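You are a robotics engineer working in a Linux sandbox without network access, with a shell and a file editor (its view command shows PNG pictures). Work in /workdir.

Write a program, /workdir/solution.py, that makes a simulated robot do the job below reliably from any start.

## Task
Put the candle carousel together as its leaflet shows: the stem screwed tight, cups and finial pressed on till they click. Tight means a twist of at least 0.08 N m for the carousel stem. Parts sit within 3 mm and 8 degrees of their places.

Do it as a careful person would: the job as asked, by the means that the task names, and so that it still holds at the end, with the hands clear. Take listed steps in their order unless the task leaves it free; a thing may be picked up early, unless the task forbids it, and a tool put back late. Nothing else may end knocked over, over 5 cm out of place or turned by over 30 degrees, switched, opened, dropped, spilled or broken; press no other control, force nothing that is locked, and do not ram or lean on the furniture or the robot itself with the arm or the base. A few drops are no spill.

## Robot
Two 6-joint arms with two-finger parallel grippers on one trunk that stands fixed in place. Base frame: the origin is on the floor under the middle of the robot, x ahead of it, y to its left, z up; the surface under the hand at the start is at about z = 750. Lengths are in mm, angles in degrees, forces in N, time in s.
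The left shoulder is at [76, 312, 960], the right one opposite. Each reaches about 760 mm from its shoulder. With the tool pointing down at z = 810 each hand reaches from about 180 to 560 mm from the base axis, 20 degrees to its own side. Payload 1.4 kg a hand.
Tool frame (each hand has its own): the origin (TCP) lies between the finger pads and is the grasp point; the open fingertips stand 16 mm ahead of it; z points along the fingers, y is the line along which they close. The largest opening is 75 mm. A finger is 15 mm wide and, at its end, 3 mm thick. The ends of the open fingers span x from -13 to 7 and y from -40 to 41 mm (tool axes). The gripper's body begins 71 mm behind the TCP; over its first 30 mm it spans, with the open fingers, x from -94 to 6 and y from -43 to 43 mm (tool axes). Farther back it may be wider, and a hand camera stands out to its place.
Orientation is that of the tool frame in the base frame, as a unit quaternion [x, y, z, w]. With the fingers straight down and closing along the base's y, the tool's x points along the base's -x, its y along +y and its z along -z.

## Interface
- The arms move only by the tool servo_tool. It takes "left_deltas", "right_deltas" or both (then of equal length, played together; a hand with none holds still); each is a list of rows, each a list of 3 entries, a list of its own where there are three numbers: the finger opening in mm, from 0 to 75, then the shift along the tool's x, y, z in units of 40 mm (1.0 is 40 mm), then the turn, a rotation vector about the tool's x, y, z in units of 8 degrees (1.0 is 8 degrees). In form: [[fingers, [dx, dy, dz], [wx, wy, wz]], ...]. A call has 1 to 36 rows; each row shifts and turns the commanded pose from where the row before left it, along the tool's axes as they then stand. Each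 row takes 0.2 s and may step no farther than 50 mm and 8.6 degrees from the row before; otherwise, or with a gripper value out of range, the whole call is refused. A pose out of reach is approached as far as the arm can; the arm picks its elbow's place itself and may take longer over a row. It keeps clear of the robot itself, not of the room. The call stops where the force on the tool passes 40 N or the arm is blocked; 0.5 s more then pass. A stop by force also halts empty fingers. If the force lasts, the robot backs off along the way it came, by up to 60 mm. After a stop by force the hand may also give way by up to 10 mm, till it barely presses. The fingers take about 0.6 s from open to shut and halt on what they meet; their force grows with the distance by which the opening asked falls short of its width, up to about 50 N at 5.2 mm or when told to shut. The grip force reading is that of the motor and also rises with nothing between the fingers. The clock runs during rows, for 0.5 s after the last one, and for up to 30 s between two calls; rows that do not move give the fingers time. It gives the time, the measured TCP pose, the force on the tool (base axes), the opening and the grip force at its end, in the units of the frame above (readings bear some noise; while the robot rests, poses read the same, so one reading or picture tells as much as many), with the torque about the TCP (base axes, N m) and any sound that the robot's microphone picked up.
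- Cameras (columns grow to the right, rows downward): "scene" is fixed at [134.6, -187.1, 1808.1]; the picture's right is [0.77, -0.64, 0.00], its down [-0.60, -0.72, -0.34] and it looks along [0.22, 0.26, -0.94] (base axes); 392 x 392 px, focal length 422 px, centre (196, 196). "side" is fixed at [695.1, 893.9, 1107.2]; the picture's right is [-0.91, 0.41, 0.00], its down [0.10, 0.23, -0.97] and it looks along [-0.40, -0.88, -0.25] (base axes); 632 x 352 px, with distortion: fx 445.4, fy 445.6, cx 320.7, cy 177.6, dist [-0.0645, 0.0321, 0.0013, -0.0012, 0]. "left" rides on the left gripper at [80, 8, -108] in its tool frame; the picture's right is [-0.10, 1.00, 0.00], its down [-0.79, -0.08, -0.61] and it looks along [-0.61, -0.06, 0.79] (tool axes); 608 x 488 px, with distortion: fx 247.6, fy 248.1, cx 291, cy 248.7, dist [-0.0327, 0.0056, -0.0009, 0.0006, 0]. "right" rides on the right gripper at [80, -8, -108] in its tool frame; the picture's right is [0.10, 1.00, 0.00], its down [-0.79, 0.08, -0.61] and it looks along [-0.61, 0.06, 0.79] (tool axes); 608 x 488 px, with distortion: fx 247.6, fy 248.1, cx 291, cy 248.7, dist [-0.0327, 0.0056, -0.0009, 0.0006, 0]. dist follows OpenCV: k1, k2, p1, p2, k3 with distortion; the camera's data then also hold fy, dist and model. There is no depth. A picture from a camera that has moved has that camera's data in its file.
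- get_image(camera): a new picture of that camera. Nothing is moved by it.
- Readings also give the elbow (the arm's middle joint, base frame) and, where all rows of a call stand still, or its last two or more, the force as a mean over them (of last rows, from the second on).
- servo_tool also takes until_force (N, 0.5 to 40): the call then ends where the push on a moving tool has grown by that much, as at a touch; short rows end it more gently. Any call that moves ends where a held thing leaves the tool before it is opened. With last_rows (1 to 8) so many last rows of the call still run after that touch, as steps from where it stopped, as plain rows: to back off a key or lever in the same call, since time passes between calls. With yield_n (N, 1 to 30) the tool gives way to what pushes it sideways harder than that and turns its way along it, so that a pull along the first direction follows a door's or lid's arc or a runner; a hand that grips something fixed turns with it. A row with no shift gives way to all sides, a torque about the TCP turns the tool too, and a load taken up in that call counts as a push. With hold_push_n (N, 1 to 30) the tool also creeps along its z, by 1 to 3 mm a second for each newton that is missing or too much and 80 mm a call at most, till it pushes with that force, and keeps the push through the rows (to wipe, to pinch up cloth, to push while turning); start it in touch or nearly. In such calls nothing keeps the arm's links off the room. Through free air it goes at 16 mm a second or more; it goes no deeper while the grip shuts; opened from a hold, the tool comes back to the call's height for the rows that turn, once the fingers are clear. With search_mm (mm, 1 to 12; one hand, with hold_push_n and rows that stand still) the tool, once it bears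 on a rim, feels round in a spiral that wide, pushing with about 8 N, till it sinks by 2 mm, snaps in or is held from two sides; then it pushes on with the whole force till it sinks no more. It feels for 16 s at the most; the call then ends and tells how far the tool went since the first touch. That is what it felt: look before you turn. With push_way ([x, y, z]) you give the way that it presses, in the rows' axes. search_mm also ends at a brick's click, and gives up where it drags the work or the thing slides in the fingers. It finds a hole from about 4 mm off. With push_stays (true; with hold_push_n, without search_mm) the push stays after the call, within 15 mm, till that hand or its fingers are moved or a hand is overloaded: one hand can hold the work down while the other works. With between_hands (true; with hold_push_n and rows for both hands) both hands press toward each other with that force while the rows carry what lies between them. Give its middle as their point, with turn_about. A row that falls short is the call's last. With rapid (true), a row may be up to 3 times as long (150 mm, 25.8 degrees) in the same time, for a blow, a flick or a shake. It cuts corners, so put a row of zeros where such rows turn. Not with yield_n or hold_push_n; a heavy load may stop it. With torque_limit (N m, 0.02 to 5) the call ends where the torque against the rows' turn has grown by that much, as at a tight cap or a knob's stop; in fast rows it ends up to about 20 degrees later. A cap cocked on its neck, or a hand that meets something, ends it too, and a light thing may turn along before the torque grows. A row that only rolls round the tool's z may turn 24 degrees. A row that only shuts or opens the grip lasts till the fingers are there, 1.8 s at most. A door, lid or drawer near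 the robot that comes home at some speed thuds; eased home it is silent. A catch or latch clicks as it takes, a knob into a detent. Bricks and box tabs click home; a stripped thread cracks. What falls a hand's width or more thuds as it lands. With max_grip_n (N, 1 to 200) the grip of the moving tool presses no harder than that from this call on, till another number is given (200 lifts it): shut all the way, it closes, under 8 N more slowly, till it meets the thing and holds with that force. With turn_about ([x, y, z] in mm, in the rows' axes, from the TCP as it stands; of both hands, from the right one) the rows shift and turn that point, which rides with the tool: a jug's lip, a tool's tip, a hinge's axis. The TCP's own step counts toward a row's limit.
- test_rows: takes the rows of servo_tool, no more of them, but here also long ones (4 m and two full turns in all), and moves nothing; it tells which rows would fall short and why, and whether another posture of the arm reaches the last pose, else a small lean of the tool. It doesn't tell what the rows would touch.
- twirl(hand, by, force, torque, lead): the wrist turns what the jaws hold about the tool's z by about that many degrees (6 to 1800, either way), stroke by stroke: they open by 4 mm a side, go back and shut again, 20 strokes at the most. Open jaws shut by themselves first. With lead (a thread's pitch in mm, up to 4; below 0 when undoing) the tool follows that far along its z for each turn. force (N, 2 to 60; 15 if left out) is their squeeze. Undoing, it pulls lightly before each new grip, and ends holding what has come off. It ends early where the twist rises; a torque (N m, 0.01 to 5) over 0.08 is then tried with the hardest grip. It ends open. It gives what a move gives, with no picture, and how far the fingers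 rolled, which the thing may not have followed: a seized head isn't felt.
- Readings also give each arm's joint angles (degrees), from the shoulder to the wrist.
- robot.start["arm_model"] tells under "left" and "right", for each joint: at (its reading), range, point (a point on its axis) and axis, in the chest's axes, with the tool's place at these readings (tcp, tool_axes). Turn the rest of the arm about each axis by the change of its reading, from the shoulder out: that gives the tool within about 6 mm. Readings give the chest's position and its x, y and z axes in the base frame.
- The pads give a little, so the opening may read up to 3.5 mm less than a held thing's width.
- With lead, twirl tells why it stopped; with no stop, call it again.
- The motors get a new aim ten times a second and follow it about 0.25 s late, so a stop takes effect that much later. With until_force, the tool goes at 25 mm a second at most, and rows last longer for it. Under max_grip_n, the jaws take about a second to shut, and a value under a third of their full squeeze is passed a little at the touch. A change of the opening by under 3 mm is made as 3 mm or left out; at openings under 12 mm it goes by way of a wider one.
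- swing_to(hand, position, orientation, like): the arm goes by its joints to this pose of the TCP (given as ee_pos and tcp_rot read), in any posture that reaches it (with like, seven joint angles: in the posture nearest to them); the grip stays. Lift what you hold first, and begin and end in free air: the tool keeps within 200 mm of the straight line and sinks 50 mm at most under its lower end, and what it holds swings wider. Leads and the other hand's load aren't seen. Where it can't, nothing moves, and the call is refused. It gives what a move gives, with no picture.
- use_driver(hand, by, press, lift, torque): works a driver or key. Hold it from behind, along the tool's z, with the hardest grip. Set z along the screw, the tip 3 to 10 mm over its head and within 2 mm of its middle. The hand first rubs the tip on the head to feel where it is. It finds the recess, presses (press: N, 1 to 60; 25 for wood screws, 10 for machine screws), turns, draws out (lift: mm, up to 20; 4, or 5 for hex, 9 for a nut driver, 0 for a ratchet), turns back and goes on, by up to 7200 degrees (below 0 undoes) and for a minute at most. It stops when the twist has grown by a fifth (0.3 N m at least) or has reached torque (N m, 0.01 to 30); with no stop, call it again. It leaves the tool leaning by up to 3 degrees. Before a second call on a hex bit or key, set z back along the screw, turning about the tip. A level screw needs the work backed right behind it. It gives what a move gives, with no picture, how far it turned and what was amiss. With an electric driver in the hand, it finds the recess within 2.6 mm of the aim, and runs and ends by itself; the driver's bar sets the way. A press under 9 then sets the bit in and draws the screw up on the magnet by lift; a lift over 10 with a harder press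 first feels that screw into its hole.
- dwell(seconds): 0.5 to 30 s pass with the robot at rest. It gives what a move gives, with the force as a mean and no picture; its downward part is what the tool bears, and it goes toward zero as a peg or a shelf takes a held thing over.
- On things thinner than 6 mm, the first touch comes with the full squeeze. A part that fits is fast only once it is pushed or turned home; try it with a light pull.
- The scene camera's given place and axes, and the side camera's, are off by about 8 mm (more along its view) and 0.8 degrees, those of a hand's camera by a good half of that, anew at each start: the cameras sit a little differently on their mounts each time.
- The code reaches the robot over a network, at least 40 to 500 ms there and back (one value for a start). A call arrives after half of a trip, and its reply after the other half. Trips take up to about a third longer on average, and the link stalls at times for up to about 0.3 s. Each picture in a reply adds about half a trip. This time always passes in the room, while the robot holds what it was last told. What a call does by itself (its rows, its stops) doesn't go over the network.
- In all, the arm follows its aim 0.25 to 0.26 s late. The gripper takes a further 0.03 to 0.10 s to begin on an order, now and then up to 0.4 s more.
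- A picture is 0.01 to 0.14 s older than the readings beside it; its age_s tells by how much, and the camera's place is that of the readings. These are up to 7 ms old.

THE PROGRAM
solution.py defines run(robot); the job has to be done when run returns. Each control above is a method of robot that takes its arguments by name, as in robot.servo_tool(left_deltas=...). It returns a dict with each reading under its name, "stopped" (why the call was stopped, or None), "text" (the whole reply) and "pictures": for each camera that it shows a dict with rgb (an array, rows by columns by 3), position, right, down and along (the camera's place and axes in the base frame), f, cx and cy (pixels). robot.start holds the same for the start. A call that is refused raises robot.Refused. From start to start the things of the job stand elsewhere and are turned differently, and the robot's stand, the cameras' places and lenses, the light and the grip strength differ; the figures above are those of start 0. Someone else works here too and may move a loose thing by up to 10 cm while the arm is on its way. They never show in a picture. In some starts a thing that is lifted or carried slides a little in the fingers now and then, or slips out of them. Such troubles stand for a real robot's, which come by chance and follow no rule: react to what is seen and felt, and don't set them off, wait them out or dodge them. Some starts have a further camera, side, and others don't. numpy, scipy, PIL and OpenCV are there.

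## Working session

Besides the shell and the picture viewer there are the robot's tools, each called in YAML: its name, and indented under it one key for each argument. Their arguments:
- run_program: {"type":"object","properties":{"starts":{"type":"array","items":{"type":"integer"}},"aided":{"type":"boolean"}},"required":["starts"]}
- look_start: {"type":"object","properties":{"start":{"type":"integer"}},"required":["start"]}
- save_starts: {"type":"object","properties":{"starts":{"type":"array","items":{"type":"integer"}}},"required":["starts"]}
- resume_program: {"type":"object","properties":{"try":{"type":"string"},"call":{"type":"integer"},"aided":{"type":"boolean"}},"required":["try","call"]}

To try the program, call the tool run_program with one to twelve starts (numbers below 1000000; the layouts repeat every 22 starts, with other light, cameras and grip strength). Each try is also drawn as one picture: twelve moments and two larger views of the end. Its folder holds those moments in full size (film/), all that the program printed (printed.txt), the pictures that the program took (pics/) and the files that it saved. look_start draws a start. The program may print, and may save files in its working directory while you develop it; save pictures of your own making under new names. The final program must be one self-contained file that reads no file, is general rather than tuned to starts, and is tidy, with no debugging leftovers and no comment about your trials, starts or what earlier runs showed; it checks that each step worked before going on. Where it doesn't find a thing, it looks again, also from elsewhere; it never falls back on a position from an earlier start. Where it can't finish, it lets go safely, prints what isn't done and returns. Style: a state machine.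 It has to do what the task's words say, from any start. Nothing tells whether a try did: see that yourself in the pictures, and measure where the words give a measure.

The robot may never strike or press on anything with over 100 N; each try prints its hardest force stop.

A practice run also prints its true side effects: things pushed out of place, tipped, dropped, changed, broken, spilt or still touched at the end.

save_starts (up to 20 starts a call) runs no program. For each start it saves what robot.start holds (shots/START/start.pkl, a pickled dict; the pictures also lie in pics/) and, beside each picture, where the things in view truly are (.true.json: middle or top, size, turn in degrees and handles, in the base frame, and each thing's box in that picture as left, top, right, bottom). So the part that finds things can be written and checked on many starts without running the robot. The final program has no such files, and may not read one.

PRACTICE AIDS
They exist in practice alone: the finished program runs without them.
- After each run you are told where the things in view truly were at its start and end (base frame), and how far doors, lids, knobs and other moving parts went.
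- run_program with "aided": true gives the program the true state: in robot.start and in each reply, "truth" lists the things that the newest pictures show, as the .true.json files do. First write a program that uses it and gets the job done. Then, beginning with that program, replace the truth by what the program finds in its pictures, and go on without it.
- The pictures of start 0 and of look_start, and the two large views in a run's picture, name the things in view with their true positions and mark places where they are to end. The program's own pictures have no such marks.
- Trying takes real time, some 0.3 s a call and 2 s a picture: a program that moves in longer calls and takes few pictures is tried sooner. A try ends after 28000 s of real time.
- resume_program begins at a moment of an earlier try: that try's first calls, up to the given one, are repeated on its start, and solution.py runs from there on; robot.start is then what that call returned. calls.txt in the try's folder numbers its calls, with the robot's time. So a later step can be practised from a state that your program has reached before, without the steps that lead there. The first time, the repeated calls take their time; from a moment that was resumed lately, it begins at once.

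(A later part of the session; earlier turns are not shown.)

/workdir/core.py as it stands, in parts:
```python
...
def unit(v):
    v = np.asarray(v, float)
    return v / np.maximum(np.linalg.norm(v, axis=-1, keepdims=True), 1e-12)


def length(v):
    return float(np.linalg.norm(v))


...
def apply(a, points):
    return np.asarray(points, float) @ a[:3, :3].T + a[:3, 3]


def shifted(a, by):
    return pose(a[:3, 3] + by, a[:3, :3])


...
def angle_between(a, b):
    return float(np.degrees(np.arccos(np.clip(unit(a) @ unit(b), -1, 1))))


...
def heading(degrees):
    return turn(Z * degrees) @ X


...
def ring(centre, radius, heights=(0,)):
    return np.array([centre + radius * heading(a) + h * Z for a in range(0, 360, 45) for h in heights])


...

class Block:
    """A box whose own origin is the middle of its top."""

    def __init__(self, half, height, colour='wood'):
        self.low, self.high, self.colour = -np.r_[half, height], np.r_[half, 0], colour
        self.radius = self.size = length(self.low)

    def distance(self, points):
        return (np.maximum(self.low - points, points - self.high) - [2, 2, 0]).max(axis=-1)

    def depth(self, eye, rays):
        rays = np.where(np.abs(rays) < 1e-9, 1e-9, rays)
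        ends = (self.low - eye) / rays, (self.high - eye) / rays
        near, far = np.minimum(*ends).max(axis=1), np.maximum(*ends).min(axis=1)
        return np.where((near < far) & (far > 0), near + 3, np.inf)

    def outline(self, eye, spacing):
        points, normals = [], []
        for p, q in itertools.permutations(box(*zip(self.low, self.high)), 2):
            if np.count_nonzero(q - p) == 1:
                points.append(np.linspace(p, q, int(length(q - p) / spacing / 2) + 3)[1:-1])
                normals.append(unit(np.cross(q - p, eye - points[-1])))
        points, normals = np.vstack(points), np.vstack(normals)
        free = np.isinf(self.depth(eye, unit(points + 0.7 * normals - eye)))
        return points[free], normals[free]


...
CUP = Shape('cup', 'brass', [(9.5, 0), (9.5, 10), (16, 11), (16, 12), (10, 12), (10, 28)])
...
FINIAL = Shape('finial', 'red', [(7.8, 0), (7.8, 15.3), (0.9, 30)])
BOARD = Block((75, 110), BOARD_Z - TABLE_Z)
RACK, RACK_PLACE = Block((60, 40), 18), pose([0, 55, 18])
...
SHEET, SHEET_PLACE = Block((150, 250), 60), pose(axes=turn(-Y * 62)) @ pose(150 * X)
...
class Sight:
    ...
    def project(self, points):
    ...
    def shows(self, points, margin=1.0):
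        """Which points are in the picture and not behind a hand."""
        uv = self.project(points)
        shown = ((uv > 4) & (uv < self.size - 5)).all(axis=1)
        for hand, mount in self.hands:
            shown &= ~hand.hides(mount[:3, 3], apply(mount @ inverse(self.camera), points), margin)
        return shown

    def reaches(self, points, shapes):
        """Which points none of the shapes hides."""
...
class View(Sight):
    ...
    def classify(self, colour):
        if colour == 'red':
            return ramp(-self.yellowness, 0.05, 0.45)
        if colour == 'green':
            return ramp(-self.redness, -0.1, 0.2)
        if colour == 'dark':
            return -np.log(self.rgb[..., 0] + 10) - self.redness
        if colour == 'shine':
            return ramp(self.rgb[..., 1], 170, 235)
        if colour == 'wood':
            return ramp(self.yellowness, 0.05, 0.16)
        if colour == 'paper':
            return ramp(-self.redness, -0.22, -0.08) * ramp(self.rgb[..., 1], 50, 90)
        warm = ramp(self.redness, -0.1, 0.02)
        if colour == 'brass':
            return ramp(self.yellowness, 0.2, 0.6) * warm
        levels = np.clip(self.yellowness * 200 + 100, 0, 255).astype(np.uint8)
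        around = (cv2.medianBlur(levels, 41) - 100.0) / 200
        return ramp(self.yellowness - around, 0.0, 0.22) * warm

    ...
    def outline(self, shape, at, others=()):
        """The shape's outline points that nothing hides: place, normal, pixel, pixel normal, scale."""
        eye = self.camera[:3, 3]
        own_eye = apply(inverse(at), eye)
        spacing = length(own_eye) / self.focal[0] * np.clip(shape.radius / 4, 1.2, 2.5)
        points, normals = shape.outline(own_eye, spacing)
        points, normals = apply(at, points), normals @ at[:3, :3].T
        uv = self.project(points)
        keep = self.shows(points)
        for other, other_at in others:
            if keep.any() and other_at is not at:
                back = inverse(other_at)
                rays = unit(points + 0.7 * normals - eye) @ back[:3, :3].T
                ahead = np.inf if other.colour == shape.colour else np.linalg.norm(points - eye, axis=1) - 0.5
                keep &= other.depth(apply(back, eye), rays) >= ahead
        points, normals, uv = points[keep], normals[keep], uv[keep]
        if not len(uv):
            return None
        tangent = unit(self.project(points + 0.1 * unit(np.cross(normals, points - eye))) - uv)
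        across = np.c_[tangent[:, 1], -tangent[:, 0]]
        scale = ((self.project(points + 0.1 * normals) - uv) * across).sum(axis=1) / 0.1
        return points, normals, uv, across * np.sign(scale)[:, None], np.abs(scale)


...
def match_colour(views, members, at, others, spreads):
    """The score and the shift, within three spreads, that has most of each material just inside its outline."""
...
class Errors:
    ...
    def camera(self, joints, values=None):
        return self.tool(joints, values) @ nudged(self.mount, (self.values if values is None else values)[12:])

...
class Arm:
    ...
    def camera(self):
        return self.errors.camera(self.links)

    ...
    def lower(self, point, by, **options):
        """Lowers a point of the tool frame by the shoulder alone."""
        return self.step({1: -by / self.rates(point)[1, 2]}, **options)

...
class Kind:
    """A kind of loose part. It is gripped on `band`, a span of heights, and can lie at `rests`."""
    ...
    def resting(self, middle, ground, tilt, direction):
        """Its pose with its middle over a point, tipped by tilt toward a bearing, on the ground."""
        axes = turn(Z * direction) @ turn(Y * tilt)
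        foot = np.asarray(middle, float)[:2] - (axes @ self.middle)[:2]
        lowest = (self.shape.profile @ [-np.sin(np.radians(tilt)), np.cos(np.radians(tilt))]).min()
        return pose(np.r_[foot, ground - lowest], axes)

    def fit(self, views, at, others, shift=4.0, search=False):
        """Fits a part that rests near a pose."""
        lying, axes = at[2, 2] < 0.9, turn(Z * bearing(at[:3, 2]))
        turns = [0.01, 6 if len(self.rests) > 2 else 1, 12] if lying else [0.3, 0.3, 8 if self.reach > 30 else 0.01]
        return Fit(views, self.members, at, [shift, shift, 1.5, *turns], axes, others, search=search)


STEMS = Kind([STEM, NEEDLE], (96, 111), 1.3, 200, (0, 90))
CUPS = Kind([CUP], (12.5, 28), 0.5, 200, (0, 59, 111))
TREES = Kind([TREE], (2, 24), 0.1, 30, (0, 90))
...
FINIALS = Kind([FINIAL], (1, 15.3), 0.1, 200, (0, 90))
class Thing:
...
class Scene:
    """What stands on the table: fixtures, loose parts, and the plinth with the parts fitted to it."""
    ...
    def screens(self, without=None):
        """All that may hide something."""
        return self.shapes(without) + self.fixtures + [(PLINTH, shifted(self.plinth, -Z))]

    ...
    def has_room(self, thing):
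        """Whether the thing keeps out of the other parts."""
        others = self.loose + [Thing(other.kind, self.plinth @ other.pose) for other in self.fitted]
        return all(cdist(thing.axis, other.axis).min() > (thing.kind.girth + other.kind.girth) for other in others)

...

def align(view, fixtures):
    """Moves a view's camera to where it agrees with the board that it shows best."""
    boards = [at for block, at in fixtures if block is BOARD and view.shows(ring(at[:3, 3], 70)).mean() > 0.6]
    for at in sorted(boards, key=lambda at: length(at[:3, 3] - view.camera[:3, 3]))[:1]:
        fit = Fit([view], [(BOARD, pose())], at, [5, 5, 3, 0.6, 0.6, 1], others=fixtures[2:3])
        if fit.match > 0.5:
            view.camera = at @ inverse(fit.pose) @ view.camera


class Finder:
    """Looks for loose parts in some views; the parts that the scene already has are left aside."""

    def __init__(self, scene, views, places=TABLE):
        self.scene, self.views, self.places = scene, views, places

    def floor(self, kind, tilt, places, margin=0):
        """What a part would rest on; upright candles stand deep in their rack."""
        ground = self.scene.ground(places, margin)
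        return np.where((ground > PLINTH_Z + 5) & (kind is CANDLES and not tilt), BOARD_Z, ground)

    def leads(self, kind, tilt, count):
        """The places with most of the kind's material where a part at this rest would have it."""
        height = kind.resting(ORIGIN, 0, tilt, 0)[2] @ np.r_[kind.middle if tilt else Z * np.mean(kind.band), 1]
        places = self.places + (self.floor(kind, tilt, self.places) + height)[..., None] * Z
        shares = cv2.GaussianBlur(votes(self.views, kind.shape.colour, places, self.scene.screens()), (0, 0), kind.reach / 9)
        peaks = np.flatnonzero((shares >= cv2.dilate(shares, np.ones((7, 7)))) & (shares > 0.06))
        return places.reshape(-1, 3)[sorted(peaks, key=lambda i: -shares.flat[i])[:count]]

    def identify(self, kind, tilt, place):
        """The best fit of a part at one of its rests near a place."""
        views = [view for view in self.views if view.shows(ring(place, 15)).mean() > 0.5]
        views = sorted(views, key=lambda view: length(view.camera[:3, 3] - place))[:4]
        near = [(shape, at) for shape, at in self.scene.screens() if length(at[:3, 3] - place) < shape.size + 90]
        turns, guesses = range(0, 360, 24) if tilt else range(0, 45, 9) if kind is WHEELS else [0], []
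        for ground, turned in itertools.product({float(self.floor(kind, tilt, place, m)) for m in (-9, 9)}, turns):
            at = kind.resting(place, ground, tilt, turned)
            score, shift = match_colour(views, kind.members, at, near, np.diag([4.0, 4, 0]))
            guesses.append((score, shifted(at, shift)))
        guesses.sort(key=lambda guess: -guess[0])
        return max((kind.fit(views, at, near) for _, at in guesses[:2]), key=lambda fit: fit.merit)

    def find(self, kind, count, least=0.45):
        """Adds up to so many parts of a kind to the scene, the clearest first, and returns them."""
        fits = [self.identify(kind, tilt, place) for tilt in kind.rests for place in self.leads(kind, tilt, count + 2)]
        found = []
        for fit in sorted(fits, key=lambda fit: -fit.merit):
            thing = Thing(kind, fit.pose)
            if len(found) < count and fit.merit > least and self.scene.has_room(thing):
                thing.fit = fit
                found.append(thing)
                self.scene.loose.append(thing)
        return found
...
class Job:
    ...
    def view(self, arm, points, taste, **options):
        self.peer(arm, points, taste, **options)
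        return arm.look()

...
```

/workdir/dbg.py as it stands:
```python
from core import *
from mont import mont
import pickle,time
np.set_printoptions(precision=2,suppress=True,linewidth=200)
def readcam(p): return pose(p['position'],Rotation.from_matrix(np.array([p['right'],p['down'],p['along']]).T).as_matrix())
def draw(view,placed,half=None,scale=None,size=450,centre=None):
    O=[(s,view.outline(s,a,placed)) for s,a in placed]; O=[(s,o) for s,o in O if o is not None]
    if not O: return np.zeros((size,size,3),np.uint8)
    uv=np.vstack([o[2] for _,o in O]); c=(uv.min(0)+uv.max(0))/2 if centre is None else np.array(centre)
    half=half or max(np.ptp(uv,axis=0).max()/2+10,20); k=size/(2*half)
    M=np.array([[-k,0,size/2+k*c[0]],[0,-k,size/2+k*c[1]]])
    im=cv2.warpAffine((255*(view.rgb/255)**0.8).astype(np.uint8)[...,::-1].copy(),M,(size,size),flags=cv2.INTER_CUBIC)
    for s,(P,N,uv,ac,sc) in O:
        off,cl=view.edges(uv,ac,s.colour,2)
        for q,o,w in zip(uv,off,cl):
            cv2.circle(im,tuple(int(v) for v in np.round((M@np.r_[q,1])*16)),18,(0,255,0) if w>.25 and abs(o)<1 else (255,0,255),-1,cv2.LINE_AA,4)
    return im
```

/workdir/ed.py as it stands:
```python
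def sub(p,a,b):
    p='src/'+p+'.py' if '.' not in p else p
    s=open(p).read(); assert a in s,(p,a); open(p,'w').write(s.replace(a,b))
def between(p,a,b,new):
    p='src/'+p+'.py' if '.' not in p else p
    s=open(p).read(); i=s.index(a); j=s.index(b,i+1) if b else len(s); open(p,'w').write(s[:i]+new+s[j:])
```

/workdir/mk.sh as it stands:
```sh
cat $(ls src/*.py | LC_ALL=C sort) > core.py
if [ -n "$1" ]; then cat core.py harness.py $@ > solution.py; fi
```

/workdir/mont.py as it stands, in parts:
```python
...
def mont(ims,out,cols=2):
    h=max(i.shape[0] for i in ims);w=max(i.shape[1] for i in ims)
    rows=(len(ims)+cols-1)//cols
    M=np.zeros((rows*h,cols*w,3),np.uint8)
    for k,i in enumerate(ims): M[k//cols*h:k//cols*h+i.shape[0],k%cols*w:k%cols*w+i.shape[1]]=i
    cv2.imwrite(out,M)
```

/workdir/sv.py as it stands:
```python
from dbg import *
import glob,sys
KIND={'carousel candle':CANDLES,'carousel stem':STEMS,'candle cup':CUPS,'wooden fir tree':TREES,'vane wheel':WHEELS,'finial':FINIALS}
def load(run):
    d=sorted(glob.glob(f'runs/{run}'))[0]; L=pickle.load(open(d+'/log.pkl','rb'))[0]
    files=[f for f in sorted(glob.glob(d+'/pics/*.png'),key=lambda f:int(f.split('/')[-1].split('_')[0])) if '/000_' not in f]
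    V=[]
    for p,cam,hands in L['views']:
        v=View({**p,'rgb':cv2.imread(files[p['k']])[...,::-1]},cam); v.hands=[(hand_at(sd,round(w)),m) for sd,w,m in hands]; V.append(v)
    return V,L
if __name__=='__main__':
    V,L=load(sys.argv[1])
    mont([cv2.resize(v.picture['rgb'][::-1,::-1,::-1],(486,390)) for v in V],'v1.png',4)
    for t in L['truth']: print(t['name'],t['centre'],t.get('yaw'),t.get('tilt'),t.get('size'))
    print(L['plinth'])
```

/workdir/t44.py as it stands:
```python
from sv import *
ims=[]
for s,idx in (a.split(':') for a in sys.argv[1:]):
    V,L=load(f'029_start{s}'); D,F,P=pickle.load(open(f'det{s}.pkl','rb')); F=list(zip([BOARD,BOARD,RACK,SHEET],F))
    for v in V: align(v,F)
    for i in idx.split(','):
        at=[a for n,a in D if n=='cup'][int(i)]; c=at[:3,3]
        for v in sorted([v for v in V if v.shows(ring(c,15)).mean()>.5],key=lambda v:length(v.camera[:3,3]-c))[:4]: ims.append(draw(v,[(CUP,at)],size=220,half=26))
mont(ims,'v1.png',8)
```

View /workdir/v1.png

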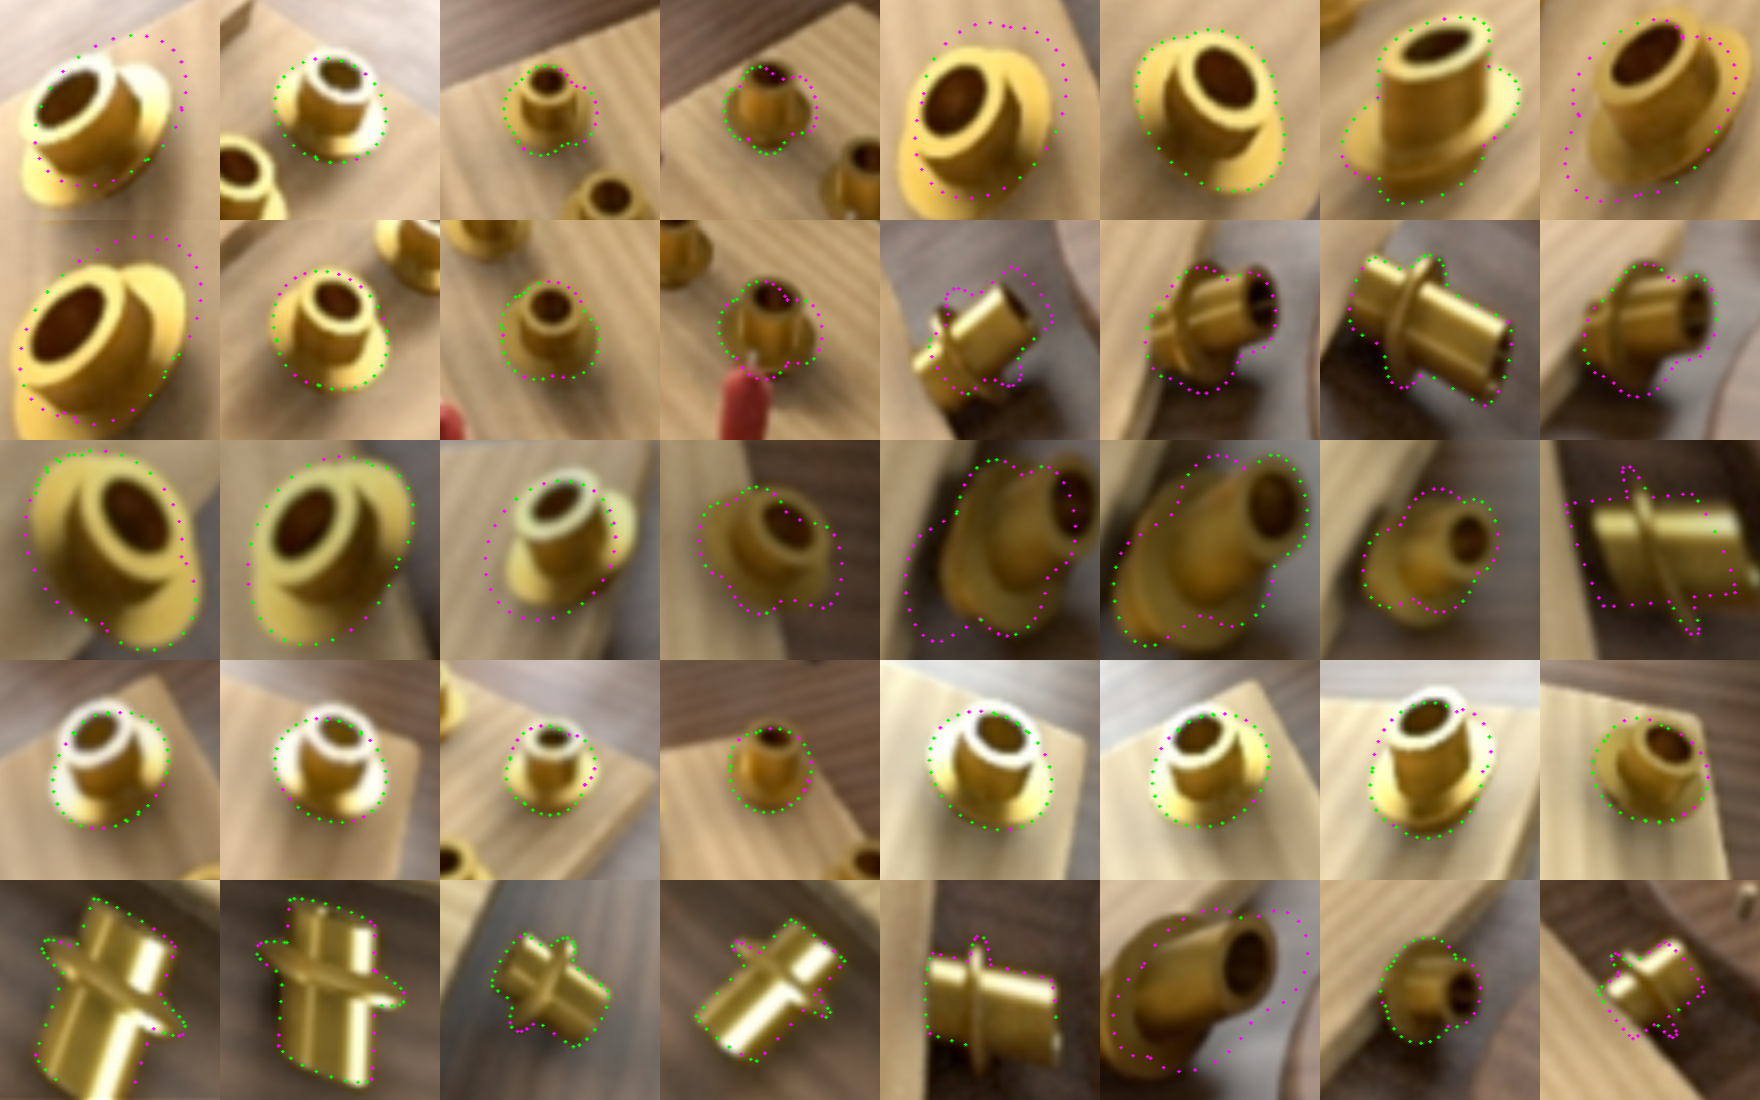

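```bash
cd /workdir; python - <<'E'
from ed import *
between('fz_find','def align','class Finder','')
between('fz_find','''        for ground, turned in itertools''','''    def find(self''','''        for ground, turned in itertools.product({float(self.floor(kind, tilt, place, m)) for m in (-9, 9)}, turns):
            at = kind.resting(place, ground, tilt, turned)
            scores, shifts = zip(*(match_colour([view], kind.members, at, near, np.diag([4.0, 4, 0])) for view in views))
            guesses.append((np.mean(scores) - 0.02 * length(np.std(shifts, axis=0)), shifted(at, np.mean(shifts, axis=0))))
        things = [Thing(kind, kind.fit(views, at, near).pose) for _, at in sorted(guesses, key=lambda guess: -guess[0])[:2]]
        for thing in things:
            thing.merit = np.mean([kind.fit([view], thing.pose, near, 2.5, True).merit for view in views])
        return max(things, key=lambda thing: thing.merit)

''')
between('fz_find','''        fits = [self.identify''',None,'''        things = [self.identify(kind, tilt, place) for tilt in kind.rests for place in self.leads(kind, tilt, count + 2)]
        found = []
        for thing in sorted(things, key=lambda thing: -thing.merit):
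            if len(found) < count and thing.merit > least and self.scene.has_room(thing):
                found.append(thing)
                self.scene.loose.append(thing)
        return found
''')
sub('b_shapes','''class Block:''','''class Bore:
    """The dark mouth of a hole in the top of a part."""

    colour, points = 'bore', np.zeros((0, 3))

    def __init__(self, radius, height):
        self.radius, self.height, self.size = radius, height, 0

    def depth(self, eye, rays):
        return np.full(len(rays), np.inf)

    def outline(self, eye, spacing):
        count = int(6 * self.radius / spacing) * int(angle_between(eye - self.height * Z, Z) < 68)
        radial = np.array([heading(360 * i / count) for i in range(count)]).reshape(-1, 3)
        points = radial * self.radius + self.height * Z
        return points, unit(np.cross(np.cross(Z, radial), eye - points))


class Block:''')
sub('b_shapes','''TREE = ''','''SOCKET = Bore(6.7, 28)
TREE = ''')
sub('f_scene','Kind([CUP],','Kind([CUP, SOCKET],')
sub('c_vision','''        if colour == 'shine':''','''        if colour == 'bore':
            return -0.7 * np.log(self.rgb[..., 1] + 10)
        if colour == 'shine':''')
sub('c_vision','''np.linalg.norm(points - eye, axis=1) - 0.5''','''np.linalg.norm(points - eye, axis=1) - 1.5''')
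sub('c_vision','''        points, normals = apply(at, points), normals @ at[:3, :3].T
''','''        if not len(points):
            return None
        points, normals = apply(at, points), normals @ at[:3, :3].T
''')
E
sh mk.sh; sed -i '/align(v/d; s/t\.fit/t/g' t43.py; sed -i '/align(v/d; s/\[(CUP,at)\]/[(CUP,at),(SOCKET,at)]/' t44.py
export OMP_NUM_THREADS=1 OPENBLAS_NUM_THREADS=1; (python t43.py 0 5 2 8 10 & python t43.py 12 20 15 17 19; wait)
```

```text
12 st 0.58 d7 (0.22) va 0.62 d4 tr 0.58 d6 T90/90 tr 0.22 d24 T89/90 ca 0.64 d3 ca 0.46 d5 ca 0.43 d4 ca 0.39 d3 (0.38) cu 0.45 d9 T57/56 cu 0.44 d1 cu 0.42 d6 T113/0 cu 0.39 d6 fi 0.59 d5 T90/90 (0.23) 36
0 st 0.61 d6 (0.18) va 0.55 d2 tr 0.65 d10 T90/90 tr 0.65 d4 ca 0.80 d2 ca 0.78 d1 ca 0.77 d1 ca 0.76 d2 (0.26) cu 0.78 d1 cu 0.75 d0 cu 0.75 d1 cu 0.75 d0 fi 0.66 d3 T89/90 37
20 st 0.68 d1 (0.20) va 0.64 d1 tr 0.74 d2 tr 0.63 d2 ca 0.81 d3 ca 0.77 d2 ca 0.76 d2 ca 0.72 d3 (0.37) cu 0.82 d1 cu 0.78 d2 cu 0.70 d1 cu 0.51 d1 T66/71 fi 0.64 d0 T90/90 35
5 st 0.71 d8 (0.19) va 0.62 d5 tr 0.75 d7 tr 0.69 d7 (0.25) ca 0.80 d2 ca 0.79 d2 ca 0.77 d3 ca 0.76 d1 (0.21) cu 0.78 d0 cu 0.77 d1 cu 0.75 d1 cu 0.56 d0 T67/68 fi 0.69 d7 T89/90 37
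15 st 0.60 d17 (0.17) va 0.61 d14 tr 0.74 d16 tr 0.58 d20 T90/90 (0.14) ca 0.78 d3 ca 0.77 d4 ca 0.75 d3 ca 0.74 d1 (0.35) cu 0.77 d0 cu 0.77 d3 cu 0.63 d2 cu 0.62 d0 fi 0.28 d23 T0/90 35
2 st 0.64 d6 (0.19) va 0.57 d2 tr 0.72 d4 tr 0.71 d6 (0.30) ca 0.73 d3 ca 0.73 d2 ca 0.73 d3 ca 0.70 d1 (0.29) cu 0.75 d2 cu 0.73 d1 cu 0.70 d2 cu 0.57 d1 T59/56 fi 0.68 d4 T90/90 36
17 st 0.73 d4 (0.20) va 0.61 d3 tr 0.76 d4 tr 0.73 d4 (0.26) ca 0.80 d0 ca 0.79 d1 ca 0.75 d0 ca 0.75 d1 (0.46) cu 0.84 d1 cu 0.70 d2 cu 0.69 d1 cu 0.54 d1 T110/112 fi 0.56 d2 T90/90 33
8 st 0.69 d3 (0.16) va 0.60 d2 tr 0.73 d2 tr 0.70 d2 ca 0.76 d3 ca 0.75 d2 ca 0.74 d2 ca 0.73 d1 (0.34) cu 0.79 d0 cu 0.76 d0 cu 0.73 d3 cu 0.69 d2 fi 0.72 d3 T90/90 35
19 st 0.67 d5 (0.24) va 0.58 d4 tr 0.68 d5 tr 0.68 d5 (0.35) ca 0.79 d1 ca 0.78 d1 ca 0.75 d0 ca 0.72 d0 (0.35) cu 0.74 d1 cu 0.73 d1 cu 0.67 d1 cu 0.63 d0 (0.12) fi 0.66 d6 T89/90 33
10 st 0.66 d7 (0.21) va 0.59 d3 tr 0.72 d5 T89/90 tr 0.72 d4 T89/90 ca 0.79 d1 ca 0.78 d0 ca 0.78 d0 ca 0.76 d0 (0.35) cu 0.75 d0 cu 0.73 d1 cu 0.72 d1 cu 0.72 d0 fi 0.62 d5 34
```

```bash
cd /workdir; python - <<'E'
from ed import *
between('fz_find','''        views = [view for view in self.views if view.shows(ring''','''        turns, guesses''','''        near = [(shape, at) for shape, at in self.scene.screens() if length(at[:3, 3] - place) < shape.size + 90]
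        around = ring(place, 8, (0, 6))
        rating = lambda view: (view.shows(around) & view.reaches(around, near)).mean() ** 2 / length(view.camera[:3, 3] - place)
        best = max(map(rating, self.views))
        views = [view for view in sorted(self.views, key=rating)[-4:] if rating(view) >= 0.6 * best]
''')
E
sh mk.sh; cat t25.py | head -40; cat off.py | head -40; export OMP_NUM_THREADS=1 OPENBLAS_NUM_THREADS=1; (python t43.py 0 5 2 8 10 & python t43.py 12 20 15 17 19; wait)
```

```text
from off import *
import sys
for i in map(int,sys.argv[1:]):
    A,S,P=offline(i); t0=time.process_time(); out=[]
    steps=[(STEMS,np.zeros(3),60,0)]+[(CUPS,p,0,6) for p in STUD_PLACES]+[(TREES,p,0,0) for p in DOWEL_PLACES]+[(CANDLES,p+Z*13,0,0) for p in STUD_PLACES]+[(WHEELS,Z*111,0,0),(FINIALS,Z*133,0,6)]
    for K,p,sweep,press in steps:
        goal=Site(S.plinth@pose(p),30,sweep,press); th=min([t for t in S.loose if t.kind is K],key=lambda t:t.tilt)
        m=P.move(th,Site(th.pose),goal); txt=desc(m)
        if m is None or m.cost>45:
            m=min([P.move(th,Site(K.resting([330,y],750,0,0)),goal) for y in(-60,60)],key=lambda m:m.cost if m else 999); txt+=' relay '+desc(m)
        out.append(K.name[:4]+(' T%d '%th.tilt if th.tilt>5 else ' ')+txt); S.loose.remove(th); S.fitted.append(Thing(K,pose(p)))
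    print(i,S.plinth[:2,3],round(time.process_time()-t0,1),'s |',' | '.join(out))
from dbg import *
import json,glob
KIND={'carousel candle':CANDLES,'carousel stem':STEMS,'candle cup':CUPS,'wooden fir tree':TREES,'vane wheel':WHEELS,'finial':FINIALS}
def truths(i):
    seen={}
    for f in glob.glob(f'shots/{i}/pics/*.true.json'):
        for t in json.load(open(f))['things']: seen[(t['name'],tuple(t['centre']))]=t
    return list(seen.values())
def offline(i,rng=None):
    s=pickle.load(open(f'shots/{i}/start.pkl','rb'))
    class R: start=s
    A=[Arm(R,h) for h in('left','right')]; A[0].partner,A[1].partner=A[1],A[0]; C=Calibration(A); S=Scene(C); T=truths(i); rng=rng or np.random.default_rng(i)
    cand=np.mean([t['centre'] for t in T if t['name']=='carousel candle'],0); stem=[t['centre'] for t in T if t['name']=='carousel stem'][0]
    S.slabs=[Slab(pose([cand[0],cand[1]-55,766]),(75,110)),Slab(pose([cand[0],cand[1],784]),(70,45)),Slab(pose([cand[0],cand[1]-55-490,766]),(75,110))]
    for t in T:
        if t['name']=='carousel plinth': C.plinth=pose(np.r_[t['centre'][:2],770],turn(Z*(t['yaw']+90)))
        if t['name'] in KIND:
            K=KIND[t['name']]; R_=turn(Z*rng.uniform(0,360))@turn(Y*t['tilt']); S.loose.append(Thing(K,pose(np.array(t['centre'])-R_[:,2]*t['size'][2]/2+Z*.3,R_)))
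    return A,S,Planner(S,A)
def desc(m):
    if m is None: return 'NONE'
    f=lambda T:'%d/%d'%(bearing(T[:3,2]) if abs(T[2,2])<.999 else 0,angle_between(T[:3,2],-Z))
    return '%s c%.0f l%d a%d %s>%s'%(m.arm.side[0],m.cost,m.hold.lean,m.hold.ahead,f(m.pick),f(m.place))
12 st 0.73 d8 (0.22) va 0.62 d5 tr 0.58 d7 T90/90 tr 0.22 d25 T89/90 ca 0.56 d5 ca 0.46 d4 ca 0.43 d3 ca 0.39 d2 (0.38) cu 0.45 d8 T57/56 cu 0.44 d0 cu 0.39 d7 cu 0.38 d6 T111/0 fi 0.59 d6 T90/90 (0.24) 34
0 st 0.64 d6 (0.18) va 0.55 d2 tr 0.66 d4 tr 0.65 d10 T90/90 ca 0.80 d2 ca 0.78 d1 ca 0.77 d2 ca 0.77 d1 (0.26) cu 0.78 d1 cu 0.75 d0 cu 0.75 d1 cu 0.75 d0 fi 0.66 d3 T89/90 35
20 st 0.73 d2 (0.20) va 0.64 d1 tr 0.74 d2 tr 0.67 d2 ca 0.81 d3 ca 0.79 d3 ca 0.77 d2 ca 0.76 d2 (0.30) cu 0.82 d1 cu 0.78 d2 cu 0.70 d1 cu 0.51 d1 T66/71 fi 0.64 d0 T90/90 34
5 st 0.71 d8 (0.19) va 0.62 d5 tr 0.75 d7 tr 0.72 d6 (0.25) ca 0.80 d2 ca 0.79 d2 ca 0.76 d3 ca 0.76 d1 (0.21) cu 0.78 d0 cu 0.77 d1 cu 0.75 d1 cu 0.56 d0 T67/68 fi 0.69 d7 T89/90 35
15 st 0.70 d17 (0.17) va 0.61 d14 tr 0.74 d16 tr 0.58 d20 T90/90 (0.14) ca 0.78 d3 ca 0.77 d4 ca 0.75 d3 ca 0.74 d1 (0.22) cu 0.77 d0 cu 0.77 d3 cu 0.63 d2 cu 0.62 d0 fi 0.28 d23 T0/90 36
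2 st 0.65 d6 (0.19) va 0.57 d2 tr 0.71 d6 tr 0.68 d3 (0.27) ca 0.73 d3 ca 0.73 d3 ca 0.73 d2 ca 0.70 d1 (0.24) cu 0.75 d2 cu 0.73 d1 cu 0.70 d2 cu 0.57 d1 T59/56 fi 0.68 d4 T90/90 39
17 st 0.77 d4 (0.20) va 0.61 d3 tr 0.76 d4 tr 0.73 d4 (0.26) ca 0.80 d0 ca 0.79 d1 ca 0.79 d0 ca 0.75 d1 (0.32) cu 0.84 d1 cu 0.70 d2 cu 0.69 d1 cu 0.54 d1 T110/112 fi 0.63 d2 T90/90 37
8 st 0.77 d3 (0.16) va 0.60 d2 tr 0.78 d3 tr 0.75 d3 ca 0.78 d3 ca 0.76 d3 ca 0.74 d2 ca 0.73 d1 (0.34) cu 0.79 d0 cu 0.76 d0 cu 0.73 d3 cu 0.69 d2 fi 0.72 d3 T90/90 38
19 st 0.71 d5 (0.24) va 0.58 d4 tr 0.69 d5 tr 0.67 d5 (0.35) ca 0.79 d1 ca 0.78 d1 ca 0.75 d0 ca 0.72 d0 (0.35) cu 0.74 d1 cu 0.72 d1 cu 0.67 d1 cu 0.63 d0 (0.11) fi 0.63 d5 T90/90 35
10 st 0.68 d7 (0.21) va 0.59 d3 tr 0.72 d5 T89/90 tr 0.72 d4 T89/90 ca 0.79 d1 ca 0.79 d0 ca 0.78 d0 ca 0.76 d0 (0.32) cu 0.75 d0 cu 0.73 d1 cu 0.72 d1 cu 0.72 d0 (0.12) fi 0.62 d5 35
```

```bash
cd /workdir; cat > t45.py <<'E'
from sv import *
s=15
V,L=load(f'029_start{s}'); D,F,P=pickle.load(open(f'det{s}.pkl','rb')); F=list(zip([BOARD,BOARD,RACK,SHEET],F))
class C: plinth=P
S=Scene(C); S.fixtures=F; KN={k.name:k for k in KIND.values()}; S.loose=[Thing(KN[n],a) for n,a in D[:-1]]
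Fi=Finder(S,V); print(D[-1][1][:3,3])
for tilt in (0,90):
    for p in Fi.leads(FINIALS,tilt,3):
        t=Fi.identify(FINIALS,tilt,p); print(tilt,p,t.middle,t.merit,S.has_room(t))
c=np.array([603,-300,758.])
mont([draw(v,S.loose[3].shapes+S.loose[2].shapes+[(FINIAL,D[-1][1])]+F[:2],size=320,half=50,centre=v.project(c)[0]) for v in V[6:]],'v1.png',6)
E
python t45.py
```

```text
[ 593.7  -300.97  750.37]
0 [ 596.   -300.    758.15] [ 593.7  -300.97  765.37] 0.2766058366316204 True
0 [472.   208.   792.14] [477.49 213.64 799.3 ] 0.3263224422679591 False
0 [476.   256.   792.14] [478.73 263.52 799.69] 0.32706071096153344 False
90 [ 596.  -300.   757.8] [ 598.54 -306.11  757.56] 0.5213348574001889 False
90 [472.   208.   791.79] [472.34 205.97 791.56] 0.22164836913476257 False
90 [476.   256.   791.79] [485.62 252.24 791.86] 0.1659880646680912 False
```

View /workdir/v1.png

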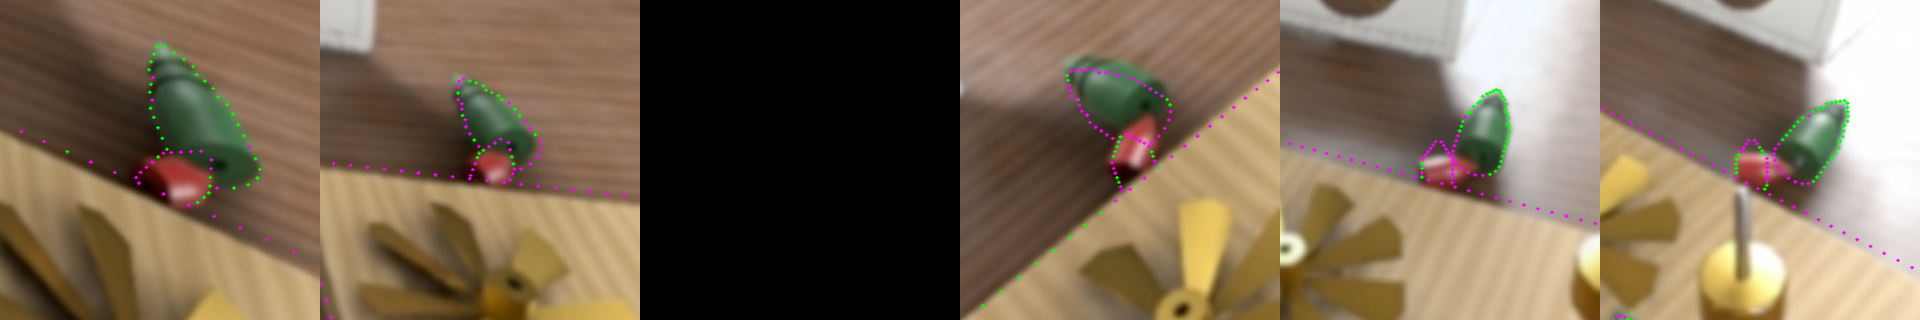

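```bash
cd /workdir; python - <<'E'
import pickle,glob,collections
for r in ('027','028'):
    _,C=pickle.load(open(glob.glob(f'runs/{r}*')[0]+'/calls.pkl','rb'))
    print(r,len(C),collections.Counter(l[:90] for n,name,kw,rep in C for l in rep['text'].split('\n') if 'heard' in l or 'stop' in l.lower() or 'block' in l))
    x=[rep for n,name,kw,rep in C if 'heard' in rep['text']]
    if x: print({k:v for k,v in x[0].items() if k not in('truth','text') and not k.startswith(('left_','right_','chest'))})
E
grep -n "press\|landed\|sunk" runs/028*/out.txt | cut -c1-190 | head -60
```

```text
027 109 Counter()
028 659 Counter({'stops so far: 2, the hardest at 40 N': 245, 'stops so far: 1': 79, 'stops so far: 3, the hardest at 40 N': 11, 'heard: snap': 2, 'stopped in row 5 (left hand): the arm was blocked (hand on something outside); the command': 1, 'stopped in row 4 (left hand): the force on the tool passed its limit at 40 N (the readings': 1, 'stopped in row 5 (right hand): the arm was blocked; the commanded pose is now the measured': 1})
{'stopped': None, 't': 310.9, "left joints allow a turn about the tool's z of": [80.0, -10.0], 'heard': 'snap'}
15:43 landed m [0.79 0.78 0.75] miss [-0.48 -1.25  8.75] lean [0.45 0.9 ] own [-1.4  1.5 -0.7] yaw -4.6 T [515, 104, 851] -29 1 P [515, 104] -95
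19:57 landed m [0.78 0.76 0.75] miss [-0.49  0.82  6.74] lean [-0.31  0.05] own [-1.2  0.7 -1. ] yaw -4.5 T [514, 104, 848] -27 0 P [515, 104] -95
27:106 landed m [0.67 0.74 0.52] miss [-0.17  0.65  5.9 ] lean [ 2.39 -3.62] own [-0.5 -0.2 -1.2] yaw -6.4 T [565, 146, 790] -108 3 P [511, 103] -97
31:124 landed m [0.6  0.72 0.64] miss [-0.34 -0.67  5.92] lean [0.07 0.68] own [-0.   0.6 -0.8] yaw -6.4 T [564, 145, 790] -108 3 P [511, 103] -97
34:137 landed m [0.66 0.74 0.57] miss [-0.74  0.35  4.81] lean [0.22 0.14] own [-0.5  0.4 -0.8] yaw -6.4 T [564, 146, 789] -108 2 P [511, 103] -97
35:138 press 8 [-1.48  1.33 -0.5 ] [0.7, -0.6, 6.6]  
36:139 press 12 [-2.76  1.7  -2.46] [-1.6, 0.3, 12.5]  
37:140 press 16 [-3.04  1.88 -4.34] [2.0, -1.0, 16.7] heard: snap 
38:142 pressed m [0.65 0.69 0.49] miss [-0.15  0.06  0.05] lean [0.48 0.14] own [-3.   2.  -4.3] yaw -6.4 T [564, 146, 784] -109 2 P [511, 103] -97
52:201 landed m [0.5  0.76 0.01] miss [-0.55  0.82  3.48] lean [-1.16 -1.94] own [-0.4 -0.3  1.3] yaw -6.5 T [484, 161, 786] -127 25 P [511, 103] -97
53:202 press 8 [-13.65   4.17 -15.22] [0.6, 0.1, 1.2]  
54:203 press 12 [-18.12   4.49 -22.48] [0.7, -0.5, 10.8]  
55:204 press 16 [-18.22   4.39 -23.47] [0.1, -0.4, 16.8]  
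56:205 press 20 [-18.9    4.21 -24.25] [0.3, 1.2, 21.6]  
57:206 press 24 [-19.1    4.14 -25.04] [-0.6, 1.6, 25.8]  
58:207 press 28 [-22.     6.21 -28.88] [-1.3, 0.3, 28.5]  
68:241 landed m [0.56 0.67 0.52] miss [-0.23  0.71  5.48] lean [-1.19 -1.01] own [-0.5  0.  -1.5] yaw -6.4 T [553, 51, 790] 129 1 P [511, 103] -97
72:252 landed m [0.6  0.69 0.49] miss [-0.38  0.16  5.32] lean [-0.18  0.36] own [-1.1 -0.5 -0.9] yaw -6.4 T [553, 50, 790] 129 1 P [511, 103] -97
75:264 landed m [0.58 0.69 0.45] miss [-0.83  0.76  6.05] lean [-0.03  1.39] own [-0.8 -0.2 -1. ] yaw -6.4 T [553, 51, 790] 130 1 P [511, 103] -97
78:274 landed m [0.58 0.7  0.51] miss [-1.33  0.12  6.3 ] lean [-0.04  1.23] own [-0.8  0.5 -0.8] yaw -6.4 T [552, 51, 790] 130 1 P [511, 103] -97
81:286 landed m [0.61 0.7  0.48] miss [-0.86  0.56  5.89] lean [0.02 0.87] own [-0.7 -0.  -0.7] yaw -6.4 T [553, 51, 790] 130 1 P [511, 103] -97
84:299 landed m [0.59 0.67 0.5 ] miss [-0.63  0.19  4.75] lean [-0.03  0.58] own [-0.2 -0.1 -0.7] yaw -6.4 T [553, 51, 789] 130 1 P [511, 103] -97
85:300 press 8 [-2.03 -0.23 -1.06] [1.3, 0.1, 7.5] stops so far: 1 
86:301 press 12 [-2.61 -0.56 -2.66] [1.4, -2.0, 14.7] stops so far: 1 
87:302 press 16 [-4.04  0.3  -4.83] [-0.2, 1.0, 16.1] heard: snap | stops so far: 1 
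88:304 pressed m [0.58 0.62 0.47] miss [ 0.17  0.16 -0.11] lean [-0.56 -0.06] own [-3.8  0.5 -4.4] yaw -6.4 T [553, 50, 784] 130 1 P [511, 103] -97
101:361 landed m [0.74 0.48 0.76] miss [-0.52 -0.73  5.91] lean [ 1.61 -1.83] own [-0.5 -0.4  0.2] yaw -6.3 T [503, 33, 805] 89 2 P [511, 103] -97
102:365 sunk m [0.66 0.48 0.78] miss [-0.53 -0.13  0.11] lean [ 0.32 -0.72] own [ 0.2 -0.8 -0.1] yaw -6.3 T [502, 34, 799] 89 1 P [511, 103] -97
110:398 landed m [0.61 0.64 0.82] miss [-1.06  0.04 11.83] lean [2.39 2.35] own [-0.6 -0.3 -0.3] yaw -6.3 T [564, 147, 823] 79 2 P [511, 103] -97
111:402 sunk m [0.57 0.64 0.72] miss [-0.95 -0.31  4.07] lean [0.81 1.45] own [-0.5  0.3 -1. ] yaw -6.3 T [564, 146, 815] 80 1 P [511, 103] -97
112:406 sunk m [0.54 0.67 0.69] miss [-1.   -0.2   3.53] lean [1.1  1.11] own [-0.6  0.5 -1. ] yaw -6.3 T [564, 146, 815] 80 1 P [511, 103] -97
113:410 sunk m [0.57 0.67 0.73] miss [-0.87 -0.24  3.77] lean [0.47 0.96] own [ 0.1  0.4 -0.4] yaw -6.3 T [564, 146, 815] 80 1 P [511, 103] -97
120:442 landed m [0.67 0.6  0.71] miss [-0.87  2.09  8.88] lean [-0.06 -0.9 ] own [-0.2 -0.4  0.4] yaw -6.3 T [469, 159, 823] 69 1 P [511, 103] -97
121:446 sunk m [0.67 0.62 0.78] miss [-5.62 -0.73  6.27] lean [0.79 2.07] own [-0.8 -1.8 -0.7] yaw -6.3 T [464, 157, 822] 69 2 P [511, 103] -97
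122:450 sunk m [0.69 0.61 0.75] miss [-5.29 -1.36  6.5 ] lean [1.05 1.7 ] own [-0.4 -0.2 -0.7] yaw -6.4 T [465, 156, 822] 69 2 P [511, 103] -97
123:454 sunk m [0.7  0.62 0.78] miss [-5.03 -1.67  6.53] lean [0.58 1.88] own [ 0.5  0.2 -0.1] yaw -6.4 T [465, 156, 821] 70 2 P [511, 103] -97
130:499 landed m [0.48 0.59 0.8 ] miss [-3.36  2.65  8.28] lean [ 1.51 -1.5 ] own [-0.8 -1.  -1. ] yaw -6.4 T [455, 63, 822] 48 2 P [511, 103] -97
131:503 sunk m [0.44 0.6  0.82] miss [-2.67  0.31 -4.21] lean [ 0.62 -0.42] own [-0.7 -0.4 -1.1] yaw -6.4 T [455, 62, 810] 48 1 P [511, 103] -97
139:536 landed m [0.39 0.46 0.89] miss [-1.55 -1.63 15.41] lean [0.63 1.12] own [-1.3 -0.7 -0.6] yaw -6.4 T [552, 49, 830] 29 1 P [511, 103] -97
142:554 landed m [0.37 0.41 0.54] miss [ 0.52  1.77 13.95] lean [ 0.88 -0.03] own [-1.  -0.7 -1.6] yaw -6.4 T [553, 51, 825] 29 1 P [511, 103] -97
145:569 landed m [0.39 0.44 0.74] miss [-0.95 -2.99 16.04] lean [0.86 0.28] own [-1.2 -0.4 -0.4] yaw -6.4 T [553, 48, 831] 29 2 P [511, 103] -97
148:585 landed m [0.37 0.44 0.34] miss [-0.18  0.95  5.93] lean [ 1.54 -1.07] own [-0.8 -0.9 -1.8] yaw -6.4 T [554, 50, 821] 29 2 P [511, 103] -97
149:589 sunk m [0.36 0.44 0.25] miss [-0.79 -1.08 -1.31] lean [-0.25 -0.37] own [-0.7 -0.9 -2.1] yaw -6.4 T [553, 50, 815] 29 1 P [511, 103] -97
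156:615 landed m [0.58 0.54 0.42] miss [-0.65 -0.76 21.24] lean [ 0.11 -1.94] own [-1.7  1.3 -0.2] yaw -6.4 T [511, 104, 917] -51 1 P [511, 103] -97
157:619 sunk m [0.49 0.53 0.45] miss [ 0.87 -0.83 -0.76] lean [-1.03  0.36] own [-1.5  1.5  0.1] yaw -6.4 T [512, 104, 894] -51 1 P [511, 103] -97
164:647 landed m [0.45 0.34 0.52] miss [0.86 1.02 1.81] lean [-0.84  0.08] own [-1.7 -1.1 -1.2] yaw -6.4 T [511, 103, 922] -75 1 P [511, 103] -97
165:648 press 8 [ 0.32  0.66 -0.91] [-3.8, -2.4, 8.4] stops so far: 2, the hardest at 40 N 
```

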